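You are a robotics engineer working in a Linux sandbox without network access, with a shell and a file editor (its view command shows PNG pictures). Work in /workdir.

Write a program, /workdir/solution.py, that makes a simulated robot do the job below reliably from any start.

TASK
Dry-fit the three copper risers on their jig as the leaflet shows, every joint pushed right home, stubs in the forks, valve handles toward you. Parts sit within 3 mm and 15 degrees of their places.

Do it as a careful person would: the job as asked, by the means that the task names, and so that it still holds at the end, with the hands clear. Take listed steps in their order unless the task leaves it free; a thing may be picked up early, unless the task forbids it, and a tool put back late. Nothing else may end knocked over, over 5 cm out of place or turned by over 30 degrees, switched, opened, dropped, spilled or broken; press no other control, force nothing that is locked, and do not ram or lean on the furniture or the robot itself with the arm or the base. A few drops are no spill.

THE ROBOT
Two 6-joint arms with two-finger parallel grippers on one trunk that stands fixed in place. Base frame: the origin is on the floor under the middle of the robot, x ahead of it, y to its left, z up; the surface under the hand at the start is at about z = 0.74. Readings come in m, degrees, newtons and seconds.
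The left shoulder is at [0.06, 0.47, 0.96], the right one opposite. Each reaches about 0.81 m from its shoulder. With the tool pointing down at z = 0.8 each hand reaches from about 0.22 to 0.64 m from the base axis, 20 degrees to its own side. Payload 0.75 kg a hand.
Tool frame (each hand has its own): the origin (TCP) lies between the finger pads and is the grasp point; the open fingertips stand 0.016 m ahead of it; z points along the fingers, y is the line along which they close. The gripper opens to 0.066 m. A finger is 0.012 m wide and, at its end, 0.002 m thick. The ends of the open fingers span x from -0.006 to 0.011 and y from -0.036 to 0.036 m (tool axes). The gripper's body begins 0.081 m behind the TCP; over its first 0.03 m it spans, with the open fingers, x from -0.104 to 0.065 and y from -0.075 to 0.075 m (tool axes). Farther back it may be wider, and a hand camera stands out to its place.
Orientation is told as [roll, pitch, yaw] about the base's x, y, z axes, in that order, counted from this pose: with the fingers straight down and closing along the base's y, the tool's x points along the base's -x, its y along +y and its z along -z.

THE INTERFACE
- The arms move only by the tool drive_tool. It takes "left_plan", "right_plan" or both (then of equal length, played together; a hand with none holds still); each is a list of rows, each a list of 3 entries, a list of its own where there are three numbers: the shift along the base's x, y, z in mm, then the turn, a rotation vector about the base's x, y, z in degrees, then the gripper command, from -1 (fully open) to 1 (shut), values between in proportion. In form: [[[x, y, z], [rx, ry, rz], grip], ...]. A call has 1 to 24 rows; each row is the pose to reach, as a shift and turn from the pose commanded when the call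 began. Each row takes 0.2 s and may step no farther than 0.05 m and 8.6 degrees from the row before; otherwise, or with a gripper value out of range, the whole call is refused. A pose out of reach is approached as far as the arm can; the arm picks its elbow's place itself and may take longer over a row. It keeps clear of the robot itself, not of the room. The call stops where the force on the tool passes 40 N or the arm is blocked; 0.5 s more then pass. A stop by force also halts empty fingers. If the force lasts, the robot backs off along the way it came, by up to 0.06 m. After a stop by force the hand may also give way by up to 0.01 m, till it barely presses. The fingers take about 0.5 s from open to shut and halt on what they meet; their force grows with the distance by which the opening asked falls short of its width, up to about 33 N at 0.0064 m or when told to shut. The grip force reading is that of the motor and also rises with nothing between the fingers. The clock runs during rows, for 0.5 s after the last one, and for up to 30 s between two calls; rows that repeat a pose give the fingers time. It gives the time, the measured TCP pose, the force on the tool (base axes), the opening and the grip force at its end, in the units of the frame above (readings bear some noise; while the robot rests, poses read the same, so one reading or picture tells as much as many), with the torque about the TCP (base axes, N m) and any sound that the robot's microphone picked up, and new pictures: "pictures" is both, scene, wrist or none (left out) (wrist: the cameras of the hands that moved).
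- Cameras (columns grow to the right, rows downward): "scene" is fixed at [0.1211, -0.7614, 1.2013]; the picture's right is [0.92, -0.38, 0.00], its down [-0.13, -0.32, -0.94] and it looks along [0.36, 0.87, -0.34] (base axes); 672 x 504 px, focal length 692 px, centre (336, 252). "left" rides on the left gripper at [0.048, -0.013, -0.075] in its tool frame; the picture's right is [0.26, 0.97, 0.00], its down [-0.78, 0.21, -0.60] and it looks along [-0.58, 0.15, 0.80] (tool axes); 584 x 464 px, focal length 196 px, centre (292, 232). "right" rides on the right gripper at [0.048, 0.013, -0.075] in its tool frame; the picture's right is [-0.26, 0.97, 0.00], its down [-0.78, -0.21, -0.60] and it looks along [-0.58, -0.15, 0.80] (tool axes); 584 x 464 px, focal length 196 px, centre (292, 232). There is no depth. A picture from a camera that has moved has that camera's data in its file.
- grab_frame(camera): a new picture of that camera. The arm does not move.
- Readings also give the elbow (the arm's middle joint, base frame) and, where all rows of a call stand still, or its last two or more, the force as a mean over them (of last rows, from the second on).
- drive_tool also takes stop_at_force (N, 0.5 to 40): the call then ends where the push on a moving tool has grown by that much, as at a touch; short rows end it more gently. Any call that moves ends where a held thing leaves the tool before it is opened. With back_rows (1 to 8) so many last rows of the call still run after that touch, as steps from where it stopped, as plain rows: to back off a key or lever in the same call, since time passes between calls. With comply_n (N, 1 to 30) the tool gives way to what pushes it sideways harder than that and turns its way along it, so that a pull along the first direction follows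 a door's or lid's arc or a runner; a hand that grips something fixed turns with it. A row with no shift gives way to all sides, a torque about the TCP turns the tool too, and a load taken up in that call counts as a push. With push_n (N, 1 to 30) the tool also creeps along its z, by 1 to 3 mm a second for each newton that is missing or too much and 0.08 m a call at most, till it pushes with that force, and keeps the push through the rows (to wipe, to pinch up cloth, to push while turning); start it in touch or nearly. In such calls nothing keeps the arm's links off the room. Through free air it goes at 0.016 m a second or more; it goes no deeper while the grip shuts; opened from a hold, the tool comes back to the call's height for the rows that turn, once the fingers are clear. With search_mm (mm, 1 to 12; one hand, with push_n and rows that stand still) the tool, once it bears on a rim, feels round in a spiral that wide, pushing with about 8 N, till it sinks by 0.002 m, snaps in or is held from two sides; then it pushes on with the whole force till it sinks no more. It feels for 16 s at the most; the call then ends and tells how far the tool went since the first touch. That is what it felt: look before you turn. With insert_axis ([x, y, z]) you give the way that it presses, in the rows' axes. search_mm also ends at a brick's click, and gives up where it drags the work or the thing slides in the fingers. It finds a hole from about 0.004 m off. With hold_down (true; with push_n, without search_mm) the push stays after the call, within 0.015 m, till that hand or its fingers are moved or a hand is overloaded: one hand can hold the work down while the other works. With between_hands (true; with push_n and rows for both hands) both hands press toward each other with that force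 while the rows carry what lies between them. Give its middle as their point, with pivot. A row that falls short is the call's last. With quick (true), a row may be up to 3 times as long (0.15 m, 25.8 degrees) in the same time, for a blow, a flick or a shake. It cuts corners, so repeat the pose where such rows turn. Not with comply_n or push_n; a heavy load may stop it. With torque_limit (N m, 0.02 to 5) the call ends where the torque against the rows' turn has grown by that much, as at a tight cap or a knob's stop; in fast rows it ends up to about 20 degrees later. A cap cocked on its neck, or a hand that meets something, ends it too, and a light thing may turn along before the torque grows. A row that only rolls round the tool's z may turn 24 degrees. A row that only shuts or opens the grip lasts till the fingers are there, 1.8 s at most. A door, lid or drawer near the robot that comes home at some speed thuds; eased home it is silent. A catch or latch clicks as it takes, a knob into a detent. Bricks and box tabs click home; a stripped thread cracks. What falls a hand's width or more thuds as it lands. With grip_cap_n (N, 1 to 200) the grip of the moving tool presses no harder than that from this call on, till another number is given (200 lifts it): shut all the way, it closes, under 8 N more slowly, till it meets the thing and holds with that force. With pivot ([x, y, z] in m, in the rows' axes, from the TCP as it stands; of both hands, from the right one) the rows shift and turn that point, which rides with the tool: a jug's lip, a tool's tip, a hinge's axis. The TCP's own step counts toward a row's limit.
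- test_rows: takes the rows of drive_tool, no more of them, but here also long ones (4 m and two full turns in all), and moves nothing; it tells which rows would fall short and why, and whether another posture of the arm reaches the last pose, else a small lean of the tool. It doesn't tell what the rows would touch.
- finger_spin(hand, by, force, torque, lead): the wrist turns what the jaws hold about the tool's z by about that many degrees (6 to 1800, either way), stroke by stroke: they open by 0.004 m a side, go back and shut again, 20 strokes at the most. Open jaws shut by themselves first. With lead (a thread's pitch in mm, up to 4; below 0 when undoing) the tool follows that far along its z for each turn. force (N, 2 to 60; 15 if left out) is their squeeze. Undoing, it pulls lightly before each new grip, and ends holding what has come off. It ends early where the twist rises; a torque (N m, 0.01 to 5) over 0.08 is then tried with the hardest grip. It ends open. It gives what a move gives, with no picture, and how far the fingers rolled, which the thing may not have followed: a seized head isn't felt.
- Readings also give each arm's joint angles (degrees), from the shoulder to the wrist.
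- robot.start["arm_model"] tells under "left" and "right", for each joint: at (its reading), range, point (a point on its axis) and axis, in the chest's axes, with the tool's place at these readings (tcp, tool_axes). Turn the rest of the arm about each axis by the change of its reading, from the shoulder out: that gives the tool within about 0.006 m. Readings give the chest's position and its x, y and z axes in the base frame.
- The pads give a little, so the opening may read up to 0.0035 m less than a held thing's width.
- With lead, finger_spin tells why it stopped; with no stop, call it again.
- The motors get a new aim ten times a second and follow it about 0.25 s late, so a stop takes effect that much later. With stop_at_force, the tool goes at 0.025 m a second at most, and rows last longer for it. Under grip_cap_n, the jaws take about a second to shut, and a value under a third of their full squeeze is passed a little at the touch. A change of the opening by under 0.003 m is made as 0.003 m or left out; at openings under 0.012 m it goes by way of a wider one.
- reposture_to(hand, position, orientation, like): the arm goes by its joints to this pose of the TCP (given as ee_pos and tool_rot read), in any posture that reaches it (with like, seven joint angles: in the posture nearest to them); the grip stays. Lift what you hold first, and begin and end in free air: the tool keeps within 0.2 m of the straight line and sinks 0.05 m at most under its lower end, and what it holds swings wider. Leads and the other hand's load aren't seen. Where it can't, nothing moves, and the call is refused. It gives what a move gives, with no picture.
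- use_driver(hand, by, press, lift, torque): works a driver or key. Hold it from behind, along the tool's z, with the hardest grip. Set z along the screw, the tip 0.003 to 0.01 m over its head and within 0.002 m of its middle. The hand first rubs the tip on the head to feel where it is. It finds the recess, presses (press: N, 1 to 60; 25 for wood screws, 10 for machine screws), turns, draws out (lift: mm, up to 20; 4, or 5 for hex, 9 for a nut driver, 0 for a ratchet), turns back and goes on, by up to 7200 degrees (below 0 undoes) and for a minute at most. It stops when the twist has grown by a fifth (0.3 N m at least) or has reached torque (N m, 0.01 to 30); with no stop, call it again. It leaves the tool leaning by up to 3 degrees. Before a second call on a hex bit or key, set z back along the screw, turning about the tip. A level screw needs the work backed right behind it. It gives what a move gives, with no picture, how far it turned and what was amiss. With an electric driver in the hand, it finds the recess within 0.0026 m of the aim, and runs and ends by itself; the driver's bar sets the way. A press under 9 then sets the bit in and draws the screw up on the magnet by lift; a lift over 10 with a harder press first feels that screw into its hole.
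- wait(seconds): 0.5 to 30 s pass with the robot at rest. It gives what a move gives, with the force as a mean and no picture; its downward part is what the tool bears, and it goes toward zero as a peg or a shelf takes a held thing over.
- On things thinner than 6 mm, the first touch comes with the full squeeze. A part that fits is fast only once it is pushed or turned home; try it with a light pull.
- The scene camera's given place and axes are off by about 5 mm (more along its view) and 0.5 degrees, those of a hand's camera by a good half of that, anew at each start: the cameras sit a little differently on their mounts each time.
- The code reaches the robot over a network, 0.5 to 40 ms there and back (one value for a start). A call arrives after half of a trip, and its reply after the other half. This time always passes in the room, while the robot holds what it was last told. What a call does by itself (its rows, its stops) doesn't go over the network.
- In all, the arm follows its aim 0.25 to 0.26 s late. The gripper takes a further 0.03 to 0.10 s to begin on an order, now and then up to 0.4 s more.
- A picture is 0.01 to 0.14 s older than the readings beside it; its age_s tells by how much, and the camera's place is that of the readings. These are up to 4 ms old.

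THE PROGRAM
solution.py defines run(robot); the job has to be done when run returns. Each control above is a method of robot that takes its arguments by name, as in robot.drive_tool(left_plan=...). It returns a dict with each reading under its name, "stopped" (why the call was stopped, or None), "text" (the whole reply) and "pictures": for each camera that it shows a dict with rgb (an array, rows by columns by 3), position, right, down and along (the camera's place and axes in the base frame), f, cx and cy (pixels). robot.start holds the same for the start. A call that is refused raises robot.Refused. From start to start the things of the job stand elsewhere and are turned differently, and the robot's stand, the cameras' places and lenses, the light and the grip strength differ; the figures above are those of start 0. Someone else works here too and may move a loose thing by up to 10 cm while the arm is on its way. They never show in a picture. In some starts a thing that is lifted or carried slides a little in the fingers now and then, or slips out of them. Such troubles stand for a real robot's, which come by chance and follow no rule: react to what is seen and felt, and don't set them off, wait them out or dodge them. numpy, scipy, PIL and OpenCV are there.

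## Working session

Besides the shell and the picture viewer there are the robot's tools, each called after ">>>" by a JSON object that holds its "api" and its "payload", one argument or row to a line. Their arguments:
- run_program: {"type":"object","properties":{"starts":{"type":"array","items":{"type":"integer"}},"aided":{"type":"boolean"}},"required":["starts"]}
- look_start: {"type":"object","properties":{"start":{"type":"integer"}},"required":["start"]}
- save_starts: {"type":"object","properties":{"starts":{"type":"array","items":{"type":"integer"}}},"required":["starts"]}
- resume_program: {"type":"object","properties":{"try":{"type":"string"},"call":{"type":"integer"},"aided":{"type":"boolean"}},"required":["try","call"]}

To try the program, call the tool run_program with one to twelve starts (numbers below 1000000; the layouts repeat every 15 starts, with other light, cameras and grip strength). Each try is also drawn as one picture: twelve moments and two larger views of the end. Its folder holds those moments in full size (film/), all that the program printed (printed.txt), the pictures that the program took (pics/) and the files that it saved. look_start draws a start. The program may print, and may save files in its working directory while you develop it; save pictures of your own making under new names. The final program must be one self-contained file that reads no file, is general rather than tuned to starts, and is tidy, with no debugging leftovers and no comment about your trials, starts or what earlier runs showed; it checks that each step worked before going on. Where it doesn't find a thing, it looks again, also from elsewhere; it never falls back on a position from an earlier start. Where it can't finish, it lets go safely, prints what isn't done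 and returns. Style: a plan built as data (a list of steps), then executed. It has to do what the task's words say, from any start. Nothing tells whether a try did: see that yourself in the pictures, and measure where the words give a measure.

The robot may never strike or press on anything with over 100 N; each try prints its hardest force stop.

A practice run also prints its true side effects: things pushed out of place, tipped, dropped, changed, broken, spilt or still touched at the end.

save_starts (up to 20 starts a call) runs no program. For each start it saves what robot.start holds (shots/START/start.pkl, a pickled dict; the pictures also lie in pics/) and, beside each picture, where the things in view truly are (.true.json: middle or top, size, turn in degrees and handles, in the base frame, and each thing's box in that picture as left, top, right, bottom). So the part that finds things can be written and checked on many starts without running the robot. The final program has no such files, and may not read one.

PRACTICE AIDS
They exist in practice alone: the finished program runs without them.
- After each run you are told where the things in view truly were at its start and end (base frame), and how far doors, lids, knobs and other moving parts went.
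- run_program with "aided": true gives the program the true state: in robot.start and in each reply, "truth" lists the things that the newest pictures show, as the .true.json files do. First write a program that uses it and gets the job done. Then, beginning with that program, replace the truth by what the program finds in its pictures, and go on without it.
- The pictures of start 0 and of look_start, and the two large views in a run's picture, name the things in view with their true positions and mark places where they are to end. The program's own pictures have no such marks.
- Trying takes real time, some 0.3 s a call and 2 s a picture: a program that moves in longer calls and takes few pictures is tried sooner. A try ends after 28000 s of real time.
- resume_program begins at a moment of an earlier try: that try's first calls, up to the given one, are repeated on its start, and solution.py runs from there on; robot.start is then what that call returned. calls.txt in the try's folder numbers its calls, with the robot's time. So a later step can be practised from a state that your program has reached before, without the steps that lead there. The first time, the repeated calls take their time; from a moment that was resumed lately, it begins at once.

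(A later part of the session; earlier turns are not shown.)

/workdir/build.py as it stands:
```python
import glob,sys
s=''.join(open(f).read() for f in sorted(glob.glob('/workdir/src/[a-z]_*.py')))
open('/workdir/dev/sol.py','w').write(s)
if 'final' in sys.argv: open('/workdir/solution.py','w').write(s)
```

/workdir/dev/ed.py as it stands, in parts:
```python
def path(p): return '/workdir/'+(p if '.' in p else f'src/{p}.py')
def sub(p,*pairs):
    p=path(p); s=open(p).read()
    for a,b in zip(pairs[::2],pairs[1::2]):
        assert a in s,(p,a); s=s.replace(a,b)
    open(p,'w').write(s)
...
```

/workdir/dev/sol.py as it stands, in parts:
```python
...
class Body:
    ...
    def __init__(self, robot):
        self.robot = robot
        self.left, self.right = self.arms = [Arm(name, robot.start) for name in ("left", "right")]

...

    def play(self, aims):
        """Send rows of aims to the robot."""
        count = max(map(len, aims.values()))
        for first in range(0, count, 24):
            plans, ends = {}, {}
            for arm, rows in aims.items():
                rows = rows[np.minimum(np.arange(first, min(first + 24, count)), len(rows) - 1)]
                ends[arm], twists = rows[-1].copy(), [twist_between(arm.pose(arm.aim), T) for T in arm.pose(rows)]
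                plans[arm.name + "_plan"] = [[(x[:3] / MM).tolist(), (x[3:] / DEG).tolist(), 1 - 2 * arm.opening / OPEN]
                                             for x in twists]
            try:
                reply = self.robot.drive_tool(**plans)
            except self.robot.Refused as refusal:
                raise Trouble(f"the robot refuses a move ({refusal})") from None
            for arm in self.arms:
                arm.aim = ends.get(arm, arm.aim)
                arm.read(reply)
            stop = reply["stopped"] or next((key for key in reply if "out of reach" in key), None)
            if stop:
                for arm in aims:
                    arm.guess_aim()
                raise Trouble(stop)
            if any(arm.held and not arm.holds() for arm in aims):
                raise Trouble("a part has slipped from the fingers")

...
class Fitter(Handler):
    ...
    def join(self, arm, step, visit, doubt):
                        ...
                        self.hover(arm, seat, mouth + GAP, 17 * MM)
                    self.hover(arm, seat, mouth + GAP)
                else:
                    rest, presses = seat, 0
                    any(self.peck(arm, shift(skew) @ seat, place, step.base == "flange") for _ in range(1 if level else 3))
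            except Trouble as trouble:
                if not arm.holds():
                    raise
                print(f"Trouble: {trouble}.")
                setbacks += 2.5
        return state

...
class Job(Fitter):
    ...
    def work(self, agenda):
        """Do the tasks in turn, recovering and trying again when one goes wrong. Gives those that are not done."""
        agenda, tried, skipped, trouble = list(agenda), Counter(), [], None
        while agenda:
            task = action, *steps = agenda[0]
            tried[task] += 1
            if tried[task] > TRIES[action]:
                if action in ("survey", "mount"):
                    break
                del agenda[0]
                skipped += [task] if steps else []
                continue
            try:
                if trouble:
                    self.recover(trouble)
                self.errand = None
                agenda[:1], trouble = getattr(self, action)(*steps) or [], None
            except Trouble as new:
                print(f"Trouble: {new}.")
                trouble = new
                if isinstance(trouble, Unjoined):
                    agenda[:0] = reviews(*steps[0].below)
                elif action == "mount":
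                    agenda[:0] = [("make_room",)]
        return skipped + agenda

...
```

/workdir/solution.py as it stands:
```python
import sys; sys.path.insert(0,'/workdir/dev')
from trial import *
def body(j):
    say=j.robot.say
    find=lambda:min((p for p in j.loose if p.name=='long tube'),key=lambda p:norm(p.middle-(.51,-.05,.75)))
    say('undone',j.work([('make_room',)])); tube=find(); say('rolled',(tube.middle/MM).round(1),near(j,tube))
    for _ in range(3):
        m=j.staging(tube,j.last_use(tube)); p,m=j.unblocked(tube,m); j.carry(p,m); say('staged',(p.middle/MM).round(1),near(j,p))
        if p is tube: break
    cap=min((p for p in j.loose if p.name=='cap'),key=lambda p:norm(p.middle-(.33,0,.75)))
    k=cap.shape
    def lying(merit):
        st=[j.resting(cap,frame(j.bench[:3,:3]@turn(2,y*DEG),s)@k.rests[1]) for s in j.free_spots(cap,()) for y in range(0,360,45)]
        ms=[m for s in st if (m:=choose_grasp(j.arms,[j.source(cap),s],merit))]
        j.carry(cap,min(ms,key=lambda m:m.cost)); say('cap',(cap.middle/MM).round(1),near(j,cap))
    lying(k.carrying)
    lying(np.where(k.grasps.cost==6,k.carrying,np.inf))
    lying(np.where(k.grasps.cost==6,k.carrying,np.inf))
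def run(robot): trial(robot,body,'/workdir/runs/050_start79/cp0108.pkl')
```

```bash
cd /workdir; OMP_NUM_THREADS=1 timeout 300 python3 tmp/drops.py 2>&1 | cut -c1-260; cat src/e_survey.py
```

```text
040_start13 369 in row 5 (right  w 0.0146 0.0 tcp [-89, -39, 146] rot [-15.8, 2.2, 146.2] 
      ['medium cut t[-2, -3, 66]t7y100', 'bright coppe[-9, -8, 114]t172y93', 'long cut tub[-61, -11, 121]t97y107'] -> ['medium cut t[-3, -5, 68]t12y99', 'bright coppe[-15, -15, 110]t167y103', 'long cut tub[-66, -26, 101]t79y89']
044_start39 104 in row 1 (right  w 0.0151 0.0 tcp [-147, 167, 110] rot [1.9, 51.2, -117.3] 
      ['medium cut t[-138, 171, 53]t0y90'] -> ['medium cut t[-130, 190, 42]t43y91']
045_start50 481 in row 6 (right  w 0.0165 0.0 tcp [43, -192, 42] rot [-0.3, -38.9, 33.0] 
      ['long cut tub[20, -226, 8]t90y-30'] -> ['long cut tub[74, -255, 8]t90y-17']
045_start54 494 in row 7 (right  w 0.0146 0.0 tcp [-33, -226, 69] rot [1.9, 8.9, -91.7] 
      ['long cut tub[-32, -197, 14]t90y179'] -> ['long cut tub[-27, -200, 14]t90y176']
048_start64 558 in row 7 (left h w 0.0152 0.0 tcp [-222, -54, 83] rot [-6.0, -47.9, -17.3] 
      ['bright coppe[-247, -69, 25]t0y-90'] -> ['bright coppe[-222, -34, 9]t90y-166']
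048_start65 374 in row 8 (right  w 0.0162 0.0 tcp [-244, -223, 118] rot [2.6, -9.1, 65.8] 
      ['bright end c[-222, -236, 7]t0y-78', 'long cut tub[-119, -192, 14]t90y-179'] -> ['bright end c[-190, -252, 7]t0y-60', 'long cut tub[-286, -57, -732]t90y-48']
048_start69 527 in row 18 (right w 0.0145 0.0 tcp [-6, -164, 143] rot [1.9, -19.8, 23.1] 
      ['long cut tub[45, -220, 53]t90y169'] -> ['long cut tub[93, -170, 8]t90y109']
048_start69 676 in row 7 (right  w 0.0145 0.0 tcp [-148, -105, 65] rot [1.4, -22.4, -14.9] 
      ['long cut tub[-135, -114, 8]t90y-105'] -> ['long cut tub[-136, -118, 8]t90y-103']
048_start69 785 in row 5 (left h w 0.0165 0.0 tcp [-122, 77, 113] rot [20.0, 39.4, -165.9] 
      ['bright coppe[-7, 80, 105]t179y90', 'long cut tub[-59, 80, 105]t91y-90', 'bright end c[-118, 81, 103]t91y94'] -> ['bright coppe[-10, 80, 108]t176y90', 'long cut tub[-62, 80, 104]t95y-83', 'bright end c[-59, 75, 27]t90y96']
050_start79 94 in row 10 (right w 0.0146 0.0 tcp [-164, -8, 134] rot [37.5, 9.5, -16.8] 
      ['long cut tub[-257, -18, 55]t90y-170', 'bright end c[-110, -85, 7]t0y32', 'bright end c[-179, 14, 7]t0y6'] -> ['long cut tub[-89, -52, 8]t90y1', 'bright end c[-89, -113, 7]t0y-1', 'bright end c[-268, 2, 7]t0y-130']
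050_start80 213 in row 8 (left h w 0.0148 0.0 tcp [-248, -98, 84] rot [-1.3, -57.7, -32.7] 
      ['bright coppe[-269, -110, 25]t180y68'] -> ['bright coppe[-273, -127, -731]t90y-43']
050_start80 280 in row 9 (left h w 0.0167 0.0 tcp [-242, 78, 54] rot [2.4, -35.8, 37.0] 
      ['bright coppe[-223, 78, 9]t90y-139'] -> ['bright coppe[-248, 63, 9]t90y34']
050_start84 900 in row 2 (right  w 0.0328 0.0255 tcp [-179, -202, 41] rot [-7.0, -74.7, -70.6] 
      ['red-handled [-174, -205, 24]t9y176'] -> ['red-handled [-172, -206, 24]t9y168']


# ---------------------------------------------------------------- calibrating the arms

def match_features(views):
    """Features seen twice: the numbers of the two views, and the rays in their cameras' axes."""
    sift, found = cv2.SIFT_create(2500, contrastThreshold=0.02, enable_precise_upscale=True), []
    for view in views:
        grey = cv2.cvtColor(view.rgb, cv2.COLOR_RGB2GRAY)
        dark = cv2.morphologyEx((grey < 0.45 * np.median(grey)).astype(np.uint8), cv2.MORPH_OPEN, np.ones((9, 9)))
        keys, marks = sift.detectAndCompute(grey, 1 - cv2.dilate(dark, np.ones((11, 11))))
        rays = np.c_[(np.array([key.pt for key in keys]) - view.centre) / view.focus, np.ones(len(keys))]
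        found.append((unit(rays), np.sqrt(marks / marks.sum(1, keepdims=True))))
    pairs, rays = [], []
    for (a, (rays_a, marks_a)), (b, (rays_b, marks_b)) in itertools.combinations(enumerate(found), 2):
        alike, rows = marks_a @ marks_b.T, np.arange(len(marks_a))
        best = alike.argmax(1)
        first, mutual = alike[rows, best], alike.argmax(0)[best] == rows
        alike[rows, best] = 0
        sure = mutual & (1 - first < 0.5 * (1 - alike.max(1)))
        pairs.append(np.tile((a, b), (sure.sum(), 1)))
        rays.append(np.stack([rays_a[sure], rays_b[best[sure]]], 1))
    return np.vstack(pairs), np.vstack(rays)


def calibrate(arms, views):
    """Find the joints' offsets and the cameras' mounts that make matching rays meet. Gives the points where they do."""
    pairs, rays = match_features(views)
    scale = np.tile([2 * DEG] * 6 + [3 * MM] * 3 + [0.3 * DEG] * 3, 2)

    def cast(state):
        for arm, values in zip(arms, (state * scale).reshape(2, 12)):
            arm.offset, arm.mount = values[:6], values[6:]
        for view in views:
            view.T = view.arm.camera(view.counted + view.arm.offset)
        T = np.array([view.T for view in views])[pairs]
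        return T[..., :3, 3], np.einsum("nkij,nkj->nki", T[..., :3, :3], rays)

    def misses(state):
        eyes, ways = cast(state)
        normals = np.cross(unit(eyes[:, 1] - eyes[:, 0])[:, None], ways)
        return (normals[:, 0] * ways[:, 1]).sum(1) / norm(norm(normals))

    state, crowd = np.zeros(24), np.bincount(pairs @ (len(views), 1))[pairs @ (len(views), 1)]
    for blur in np.geomspace(3 * DEG, 0.1 * DEG, 14):
        miss = misses(state)
        J = np.stack([(misses(state + 1e-3 * e) - miss) / 1e-3 for e in np.eye(24)], 1)
        weighted = J.T / ((blur ** 2 + miss ** 2) ** 2 / blur ** 2 * (1 + crowd / 30))
        state -= np.linalg.solve(weighted @ J + np.eye(24), weighted @ miss + state)
    sound = np.abs(misses(state)) < 0.15 * DEG
    if sound.sum() < 500:
        raise Trouble("too few features match between the pictures")
    eyes, ways = (a[sound] for a in cast(state))
    normal = np.cross(ways[:, 0], ways[:, 1])
    far = (np.cross(eyes[:, 1] - eyes[:, 0], ways[:, 1]) * normal).sum(1) / (normal * normal).sum(1)
    return (eyes[:, 0] + far[:, None] * ways[:, 0])[(norm(normal) > 0.2) & (far > 0.05)]


# ---------------------------------------------------------------- finding the furniture

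def find_jig(views):
    """The jig's frame: first by its red, blue and green labels, then by its outline."""
    chart, size = shift((0.3, -0.4, BENCH_HEIGHT + BOARD * MM)), (200, 320)
    x, y, yaw = grid(np.arange(size[0]), np.arange(size[1]), np.arange(-20, 21, 4) * DEG)
    seen, score = sum(view.from_above(view.unscreened, chart, size) for view in views), 1
    for riser, tone, sign, least in (("hot", 1, 1, 0.8), ("cold", 2, -1, 0.25), ("return", 1, -1, 0.5)):
        share = sum(view.from_above((sign * view.tones[..., tone] > least) * view.unscreened, chart, size) for view in views)
        share = cv2.blur(share / (seen + 2), (19, 5)) - cv2.blur(share / (seen + 2), (31, 17))
        label = np.c_[y, x] + (turn(2, yaw) @ (-68, RISERS[riser], 0))[:, 1::-1] * MM / CELL
        score = score * sample(share, label).clip(0)
    best = score.argmax()
    jig = Thing("jig", JIG, chart @ frame(turn(2, yaw[best]), (x[best] * CELL, y[best] * CELL, 0)))
    for doubt in (4, 2):
        share = fit(views, [jig], {jig: spread(np.eye(3), doubt, doubt / 8 * np.array([1, 1, 3]))}, shaky=(0.3, 0.08))[jig]
    if share < 0.4:
        raise Trouble("the jig is not to be seen")
    return jig.T


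def wedge(foot, ys):
    """The room taken by a leaflet that leans back from a line on the bench."""
    return Hull([(foot + x, y, z) for x, z in ((0, -BOARD), (300, -BOARD), (300, 270), (166, 270)) for y in ys], False)


NEIGHBOURS += [Shape(wedge(102, (314, 800))), Shape(wedge(73, (-800, -280)))]
LEAFLET = Shape(wedge(-2, (-228, 228)))


def find_leaflet(points, jig):
    """The frame of the leaflet's foot, from the printed features behind the jig."""
    points = apply(inv(jig), points)
    points = points[(points[:, 0] > 0.04) & (np.abs(points[:, 1]) < 0.28) & (np.abs(points[:, 2] - 0.12) < 0.12)]
    points = points[::len(points) // 800 + 1]
    yaw, foot = grid(np.arange(-25, 25, 0.5) * DEG, np.arange(0.02, 0.3, 2 * MM))
    ahead = np.c_[np.cos(yaw), np.sin(yaw)] @ points[:, :2].T - (points[:, 2] + BOARD * MM) * np.tan(30 * DEG)
    near = np.abs(ahead - foot[:, None]) < 4 * MM
    best = near.sum(1).argmax()
    middle = np.percentile(points[near[best]] @ turn(2, yaw[best])[:, 1], (2, 98)).mean()
    return jig @ frame(turn(2, yaw[best])) @ shift((foot[best], middle, 0))


# ---------------------------------------------------------------- finding the parts

SIZE, LAYER, LAYERS = (204, 284), 6 * MM, 17


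def opaque(things):
    """The things whose shapes are true enough to tell what they hide."""
    return [thing for thing in things if thing.shape in (JIG, RACK, FLANGE, *KINDS.values())]


def on_bench(part, mm):
    """The spread of a part that rests on the bench. A standing valve may have tipped onto its handle."""
    if "valve" in part.name and part.T[2, 2] > 0.9:
        return spread(part.T[:3, :3], (mm, mm, 0.8), (1, 6, 6), -11 * MM * part.T[:3, 0])
    spin = 0.1 if part.shape.spins_freely(part.T) else 6
    return spread(np.eye(3), (mm, mm, 0.8), (0.5, 0.5, spin), part.middle - part.T[:3, 3])


class Chart:
    """How solid the space over the bench is: what shows as mat or wood from most sides is empty."""

    def __init__(self, views, jig):
        self.views, self.holes, self.T = views, jig @ RACK_HOLES, jig @ shift(np.array([-308, -320, -BOARD]) * MM)
        woods = [Thing("", Shape(shape.solids[0]), jig) for shape in (CRADLE, JIG, RACK)]
        tops = [wood.shape.solids[0].corners[:, 2].max() + BOARD * MM for wood in woods]
        empty, seen = np.zeros((2, LAYERS, *SIZE), np.float32)
        for view in views:
            masks, redness = [view.covered([wood]) for wood in woods], view.tones[..., 1] * view.unscreened
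            mat = view.like_most(redness < -0.15, 0.12, 0.27)
            wood = view.like_most((redness > 0.15) & np.any(masks, 0), 0.06, 0.15)
            grounds = list(itertools.accumulate([mat] + [wood * mask for mask in masks], np.maximum))
            telling = view.unscreened * (1 - view.covered([Thing("", PLATES, jig)]))
            for k, z in enumerate((np.arange(LAYERS) + 0.6) * LAYER):
                empty[k] += view.from_above(grounds[np.searchsorted(tops, z)] * telling, self.T @ shift(z * Z), SIZE)
                seen[k] += view.from_above(telling, self.T @ shift(z * Z), SIZE)
        self.solid = np.pad((np.exp(-5 * empty / (seen + 1)) - 0.4) * (seen > 1.5), ((0, 5), (0, 0), (0, 0)))
        self.floor = np.zeros(SIZE)
        for wood, top in zip(woods, tops):
            self.floor[self.cells(wood, 0)[1:]] = top

    def cells(self, thing, margin):
        """The cells within a margin of a thing."""
        corners = apply(inv(self.T) @ thing.T, np.vstack([s.corners for s in thing.shape.solids])) / (CELL, CELL, LAYER)
        x, y, k = grid(*[np.arange(max(int(low) - 2, 0), min(int(high) + 3, size))
                         for low, high, size in zip(corners.min(0), corners.max(0), (*SIZE, LAYERS))])
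        inside = thing.shape.distance(apply(inv(thing.T) @ self.T, np.c_[x, y, k + 0.6] * (CELL, CELL, LAYER))) < margin
        return k[inside], x[inside], y[inside]

    def lacks(self, part):
        values = self.solid[self.cells(part, -1.5 * MM)]
        return len(values) > 0 and values.mean() < -0.25

    def explain(self, things):
        """Leave out what is known, and list the spots where something else stands on a floor."""
        taken = np.zeros(self.solid.shape, bool)
        for thing in things:
            taken[self.cells(thing, 1.5 * MM)] = True
        self.unknown, floor = self.solid * ~taken, np.rint(self.floor / LAYER).astype(int)
        spots = np.take_along_axis(self.unknown, floor[None] + 1, 0)[0] > 0
        self.spots = np.c_[np.argwhere(spots), floor[spots]]

    def guesses(self, kind, rest, highest, count, tried):
        """The poses in which a resting part stands out best from its surroundings, with that contrast."""
        cells = np.stack(grid(np.arange(-24, 25), np.arange(-24, 25), np.arange(15)), 1)
        points = (cells + 0.6 * Z) * (CELL, CELL, LAYER)
        outside = kind.distance(apply(inv(rest), points))
        anchor = shift(-points[(outside < 0) & (cells[:, 2] == 1)].mean(0) * (1, 1, 0))
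        core, shell = (RNG.permutation(points[mask])[:150] for mask in (outside < -MM, np.abs(outside - 5 * MM) < 2 * MM))
        weights = np.float32(np.r_[np.full(len(core), 1 / len(core)), np.full(len(shell), -1 / len(shell))])
        turns = frame(turn(2, np.arange(0, 1 if kind.spins_freely(rest) else 360, 8) * DEG)) @ anchor
        spots, strides = self.spots[self.spots[:, 2] <= highest], np.array([SIZE[1], 1, SIZE[0] * SIZE[1]])
        steps = [np.rint(apply(T, np.vstack([core, shell])) / (CELL, CELL, LAYER) - 0.6 * Z).astype(int) for T in turns]
        scores = np.array([self.unknown.take((spots @ strides)[:, None] + step @ strides, mode="wrap") @ weights
                           for step in steps])
        feet = np.c_[spots[:, :2] * CELL, self.floor[spots[:, 0], spots[:, 1]]]
        poses, scores = self.T @ shift(feet) @ turns[scores.argmax(0)] @ rest, scores.max(0)
        middles = placed(poses, kind.middle)
        for middle in tried:
            scores[norm(middles - middle) < 6 * MM] = 0
        while count and scores.max(initial=0) > 0.05:
            best, count = scores.argmax(), count - 1
            tried.append(middles[best])
            yield poses[best], scores[best]
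            scores[norm(middles - middles[best]) < (15 if kind.round else 8) * MM] = 0

    def outlined(self, part, things):
        """Fit a resting part in the views that show it best. Gives the share of its outline found, less if barely seen."""
        points = apply(part.T, part.shape.skin[::len(part.shape.skin) // 12])
        shown = {view: np.mean(view.frames(points) & ~hidden(points, view.eye, view.screens[:2] + things))
                 for view in self.views}
        views = sorted(shown, key=lambda view: -shown[view] ** 2 / norm(view.eye - part.middle))[:6]
        share = fit(views, things, {part: on_bench(part, 2.5)}, shaky=(0.4, 0.1), reach=8)[part]
        return share * min(sum(shown.values()) / 1.8, 1)

    def handle_colour(self, valve):
        points = apply(valve.T, valve.shape.solids[-1].surface(4 * MM))
        colours = np.vstack([sample(view.colours, view.pixels(points))[view.frames(points)] for view in self.views])
        tones = np.log(colours) @ TONES
        return "red" if (tones[:, 1] > 0.9).sum() > (tones[:, 2] < -0.35).sum() else "blue"


def find_parts(chart, wanted, known, anyhow):
    """Look for parts by name: in their usual rests on the bench or in their holders, or else in any rest, on the jig too."""
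    guesses, found, tried, screens = [], {}, {}, opaque(known)
    for effort in (3, 4, 6, 9):
        sure = [part for part, share in found.items() if share > 0.54]
        chart.explain(known + sure)
        for name in sorted(set(wanted)):
            kind, count = KINDS[name], wanted.count(name) - sum(part.name == name for part in sure)
            poses = [(hole, 0.7) for hole in chart.holes if name == "medium tube" and effort < 5]
            for i, rest in enumerate(kind.rests if anyhow else kind.rests[:name != "medium tube"]):
                if count:
                    poses += chart.guesses(kind, rest, 4 if anyhow else 1, count + effort, tried.setdefault((name, i), []))
            for pose, contrast in poses:
                part = Thing(name, kind, pose)
                share = chart.outlined(part, screens + [other for other in found if not overlap(part, [other], 3 * MM)])
                solid = [thing for thing in known if thing.shape is not RACK or name != "medium tube"]
                if share > 0.42 + 0.08 * anyhow and not overlap(part, solid, 4 * MM):
                    if "valve" not in name or chart.handle_colour(part) in name:
                        guesses.append((share + 0.3 * contrast, part, share))
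        found = {}
        for _, part, share in sorted(guesses, key=lambda guess: -guess[0]):
            room = wanted.count(part.name) - sum(other.name == part.name for other in found)
            if room > 0 and not overlap(part, found, 3 * MM):
                found[part] = share
    return list(found)
```

```bash
cd /workdir; cat dev/ed.py; python3 - <<'EOF'
import sys; sys.path.insert(0,'dev')
from ed import *
sub('c_arms','''        self.robot = robot
''','''        self.robot, self.clock = robot, robot.start["clock"]
''','''    def play(self, aims):''','''    def report(self, *words):
        print(f"{self.clock:4.0f} s:", *words)

    def play(self, aims):''','''            for arm in self.arms:
                arm.aim = ends.get(arm, arm.aim)''','''            self.clock = reply["clock"]
            for arm in self.arms:
                arm.aim = ends.get(arm, arm.aim)''')
sub('h_work','''                print(f"Trouble: {trouble}.")
                setbacks''','''                self.report("Trouble:", trouble)
                setbacks''','''                print(f"Trouble: {new}.")
''','''                self.report("Trouble:", new)
''','''                print(f"Trouble: {trouble}.")

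''','''                self.report("Trouble:", trouble)

''','''                self.errand = None
                agenda[:1]''','''                self.errand = None
                self.report(*task)
                agenda[:1]''')
EOF
grep -n "report\|clock" src/*.py; cat tmp/gh/a.txt tmp/gh/b.txt | cut -c1-150 | tail -20; cat dev/ghost.py | head -60
```

```text
def path(p): return '/workdir/'+(p if '.' in p else f'src/{p}.py')
def sub(p,*pairs):
    p=path(p); s=open(p).read()
    for a,b in zip(pairs[::2],pairs[1::2]):
        assert a in s,(p,a); s=s.replace(a,b)
    open(p,'w').write(s)
def between(p,a,b,new):
    p=path(p); s=open(p).read(); i=s.index(a); k=s.index(b,i) if b else len(s)
    open(p,'w').write(s[:i]+new+s[k:])
src/c_arms.py:189:        self.robot, self.clock = robot, robot.start["clock"]
src/c_arms.py:195:    def report(self, *words):
src/c_arms.py:196:        print(f"{self.clock:4.0f} s:", *words)
src/c_arms.py:212:            self.clock = reply["clock"]
src/h_work.py:340:                self.report("Trouble:", trouble)
src/h_work.py:551:                self.report(*task)
src/h_work.py:554:                self.report("Trouble:", new)
src/h_work.py:569:                self.report("Trouble:", trouble)
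   cold short tube 4.6s
    take short tube@[-158, 333] L c2.9 hold[0, 0, 25] d12 az31/t49/r1 > az-61/t50/r-1
      watch d137 axis70 own75 0.6s
      q [-32.  36.  85. -59.  25.  75.]
   hot short tube 3.3s
    take blue valve@[-223, 76] L c4.8 hold[0, 0, 43] d12 az177/t21/r-1 > az-31/t19/r-0
    take blue valve@[-160, -30] R c3.7 hold[0, 0, 20] d2 az15/t49/r0 > az15/t49/r0
      watch d132 axis88 own88 1.2s
      q [ 51.  46.  60. -45.  39.  64.]
   cold blue valve 3.8s
    take red valve@[-159, -137] R c3.5 hold[0, 0, 20] d2 az87/t30/r1 > az-15/t29/r0
    take red valve@[-160, -50] L c3.3 hold[0, 0, 20] d2 az-15/t49/r0 > az-15/t49/r0
      watch d182 axis89 own50 1.3s
      q [-46.  35.  81.  53.  29. -70.]
   hot red valve 3.7s
    take arrester@[-150, 100] R c2.8 hold[0, 0, 33] d2 az40/t60/r1 > az24/t60/r1
      watch d113 axis85 own89 0.5s
      q [ 50.  38.  71. -60.  26.  72.]
   cold arrester 1.5s
    take arrester@[-210, 150] L c2.6 hold[0, 0, 33] d2 az-91/t60/r-1 > az-60/t60/r-1
from rig import *
def worldn(n):
    "a planner with the parts found in layout n"
    j0,V,P,T=load(f'/workdir/tmp/sv{n}.pkl'); w=load(f'/workdir/tmp/w{n}.pkl')
    j=Job.__new__(Job); j.arms=w.arms; j.left,j.right=w.arms; j.mounted={}; j.places={}; j.furnish(w.jig.T,P); j.loose=w.parts; j.snags=[]; j.vanished=[]; j.confirmed=[]; j.errand=None
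    for a in j.arms: a.bias=np.eye(4); a.grasp=None; a.journeys=9; a.excess=np.zeros(6); a.__dict__.pop('friction',None)
    if n==1:
        k=KINDS['blue valve']; j.loose.append(Thing('blue valve',k,j.bench@frame(turn(2,1.),(-.264,.27,0))@k.rests[0]))
    return j
def ghostly(j):
    j.rows=0; j.posts=[]
    def move(paths,pace=30*MM,free=True):
        for a,p in paths.items():
            j.rows+=len(a.schedule(np.atleast_2d(p),pace)[0])+2.5
            a.counted=np.atleast_2d(p)[-1]-a.offset; a.aim=a.counted-a.sag(a.counted)
            if a.held: a.held.T=a.pose()@a.grip
    def jaws(a,o): a.opening=o; a.width=o if o else j.w-.002
    grip=j.grip
    def g(arm,part,grasp,tool): j.w=part.shape.grasps.width[grasp]; grip(arm,part,grasp,tool); part.T=arm.pose()@arm.grip
    def join(arm,step,visit,doubt):
        t=time.process_time(); j.watch(arm,step,visit); o=j.other(arm); w=o.camera()[:3,3]-visit.pose[:3,3]; w0=arm.camera()[:3,3]-visit.pose[:3,3]
        print(f'      watch d{norm(w)/MM:.0f} axis{angle_between(w,visit.pose[:3,2])/DEG:.0f} own{angle_between(w,w0)/DEG:.0f} {time.process_time()-t:.1f}s')
        j.slide(arm,shift(visit.way[1])@visit.tool); j.slide(arm,visit.tool); j.posts.append((step,arm.name,arm.q,arm.grip,visit.pose)); print('      q',(arm.q/DEG).round()); return "home"
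    j.recover=lambda t:[j.stow(a) for a in j.arms if a.held]; j.move=move; j.ease=lambda a:None; j.push=lambda a,T,*x:j.slide(a,T); j.set_jaws=jaws; j.look=lambda a:None; j.sights=lambda *a:True; j.grip=g; j.join=join; j.fault=lambda *a:None; j.confirmed=[]; j.snags=[]; j.errand=None
    sol.fit=lambda *a,**k:None
    rt=sol.__dict__.setdefault('route0',sol.route); j.routes=Counter()
    def route(arm,goal,things,berth):
        t=time.process_time(); p=rt(arm,goal,things,berth); j.routes[round(berth/MM),p is not None]+=1; j.routes['t']+=time.process_time()-t; return p
    sol.route=route
    take=j.take
    def tk(part,m): print('    take',told(j,part,m),flush=True); take(part,m)
    j.take=tk
```

```bash
cd /workdir; for i in $(seq 56); do pgrep -f tmp/p2.py >/dev/null || { sleep 3; pgrep -f tmp/p2.py >/dev/null || break; }; sleep 10; done; grep -E "TROUBLE|DONE|Traceback" tmp/gh/a.txt tmp/gh/b.txt | cut -c1-200
```

```text
tmp/gh/a.txt:DONE 5 cpu 126 sim 896 {(28, True): 92, 't': 22.947273633999984, (28, False): 1, (15, True): 1}
tmp/gh/a.txt:DONE 9 cpu 83 sim 894 {(28, True): 96, 't': 21.074546353000272}
tmp/gh/a.txt:DONE 4 cpu 145 sim 874 {(28, True): 91, 't': 26.769434149999796, (28, False): 1, (15, False): 2, (8, True): 1}
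tmp/gh/a.txt:DONE 0 cpu 124 sim 729 {(28, True): 80, 't': 20.06469921300021}
tmp/gh/a.txt:  TROUBLE red valve of the hot riser the left arm finds no clear way 21 ['<module>', 'mount', 'fetch', 'tk', 'take', 'approach', 'go']
tmp/gh/a.txt:DONE 1 cpu 138 sim 808 {(28, True): 84, 't': 36.90957772999985, (28, False): 3, (15, False): 2, (8, False): 1}
tmp/gh/b.txt:DONE 7 cpu 148 sim 864 {(28, True): 90, 't': 24.84358590999993, (28, False): 2, (15, True): 2}
tmp/gh/b.txt:DONE 8 cpu 153 sim 847 {(28, True): 91, 't': 26.872617003999665, (28, False): 1, (15, False): 2, (8, True): 1}
tmp/gh/b.txt:DONE 10 cpu 190 sim 804 {(28, True): 84, 't': 21.72968594599996, (28, False): 1, (15, True): 1}
tmp/gh/b.txt:DONE 11 cpu 103 sim 805 {(28, True): 86, 't': 17.811789826000165}
```

```bash
cd /workdir; grep -B6 -A10 "TROUBLE" tmp/gh/a.txt | cut -c1-200; for i in $(seq 50); do pgrep -f tmp/p2.py >/dev/null || { sleep 3; pgrep -f tmp/p2.py >/dev/null || break; }; sleep 10; done; grep -E "TROUBLE|DONE|Traceback" tmp/gh/a.txt tmp/gh/b.txt | cut -c1-200
```

```text
    take blue valve@[-264, 270] L c12.5 hold[0, 0, 20] d2 az-152/t20/r0 > az51/t20/r0 BLOCK blue valve
    take blue valve@[-210, 150] L c3.3 hold[0, 0, 20] d2 az-100/t50/r-0 > az0/t50/r-0
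      watch d118 axis92 own72 0.3s
      q [-48.  35.  80.  58.  43. -86.]
   cold blue valve 7.9s
    take red valve@[-249, -5] L c3.2 hold[0, 0, 20] d2 az175/t40/r0 > az-15/t40/r-0
  TROUBLE red valve of the hot riser the left arm finds no clear way 21 ['<module>', 'mount', 'fetch', 'tk', 'take', 'approach', 'go']
    take red valve@[-249, -5] L c4.7 hold[0, 0, 20] d2 az-155/t40/r-0 > az15/t40/r-0
      watch d205 axis90 own52 0.7s
      q [-42.  31.  83.  44.  51. -81.]
   hot red valve 1.4s
    take arrester@[-74, 276] L c2.8 hold[0, 0, 33] d2 az70/t40/r-0 > az-36/t40/r-0
      watch d101 axis69 own71 0.2s
      q [-38.  27.  80.   2.  33.  -3.]
   cold arrester 3.5s
    take arrester@[68, -129] R c2.8 hold[0, 0, 42] d2 az61/t50/r0 > az141/t50/r0
    take arrester@[-190, -190] L c2.3 hold[0, 0, 33] d2 az-80/t60/r-0 > az-54/t60/r-0
tmp/gh/a.txt:DONE 5 cpu 126 sim 896 {(28, True): 92, 't': 22.947273633999984, (28, False): 1, (15, True): 1}
tmp/gh/a.txt:DONE 9 cpu 83 sim 894 {(28, True): 96, 't': 21.074546353000272}
tmp/gh/a.txt:DONE 4 cpu 145 sim 874 {(28, True): 91, 't': 26.769434149999796, (28, False): 1, (15, False): 2, (8, True): 1}
tmp/gh/a.txt:DONE 0 cpu 124 sim 729 {(28, True): 80, 't': 20.06469921300021}
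tmp/gh/a.txt:  TROUBLE red valve of the hot riser the left arm finds no clear way 21 ['<module>', 'mount', 'fetch', 'tk', 'take', 'approach', 'go']
tmp/gh/a.txt:DONE 1 cpu 138 sim 808 {(28, True): 84, 't': 36.90957772999985, (28, False): 3, (15, False): 2, (8, False): 1}
tmp/gh/a.txt:DONE 2 cpu 139 sim 827 {(28, True): 89, 't': 17.73969037600034}
tmp/gh/a.txt:DONE 3 cpu 120 sim 703 {(28, True): 77, 't': 23.47943669299991, (28, False): 2, (15, True): 2}
tmp/gh/a.txt:DONE 6 cpu 160 sim 714 {(28, True): 81, 't': 17.974631525000405}
tmp/gh/b.txt:DONE 7 cpu 148 sim 864 {(28, True): 90, 't': 24.84358590999993, (28, False): 2, (15, True): 2}
tmp/gh/b.txt:DONE 8 cpu 153 sim 847 {(28, True): 91, 't': 26.872617003999665, (28, False): 1, (15, False): 2, (8, True): 1}
tmp/gh/b.txt:DONE 10 cpu 190 sim 804 {(28, True): 84, 't': 21.72968594599996, (28, False): 1, (15, True): 1}
tmp/gh/b.txt:DONE 11 cpu 103 sim 805 {(28, True): 86, 't': 17.811789826000165}
tmp/gh/b.txt:DONE 12 cpu 119 sim 859 {(28, True): 91, 't': 20.05916161399955}
tmp/gh/b.txt:DONE 13 cpu 130 sim 842 {(28, True): 90, 't': 20.53065467199997}
tmp/gh/b.txt:DONE 14 cpu 118 sim 819 {(28, True): 88, 't': 21.69946334300016, (28, False): 1}
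```

```bash
cd /workdir; python3 build.py final; python3 -m py_compile solution.py && awk 'length>125' solution.py | wc -l; wc -l solution.py; python3 -m pyflakes solution.py 2>&1 | head; cp -r src tmp/src_053
```

```text
0
2311 solution.py
python3.13: No module named pyflakes
```

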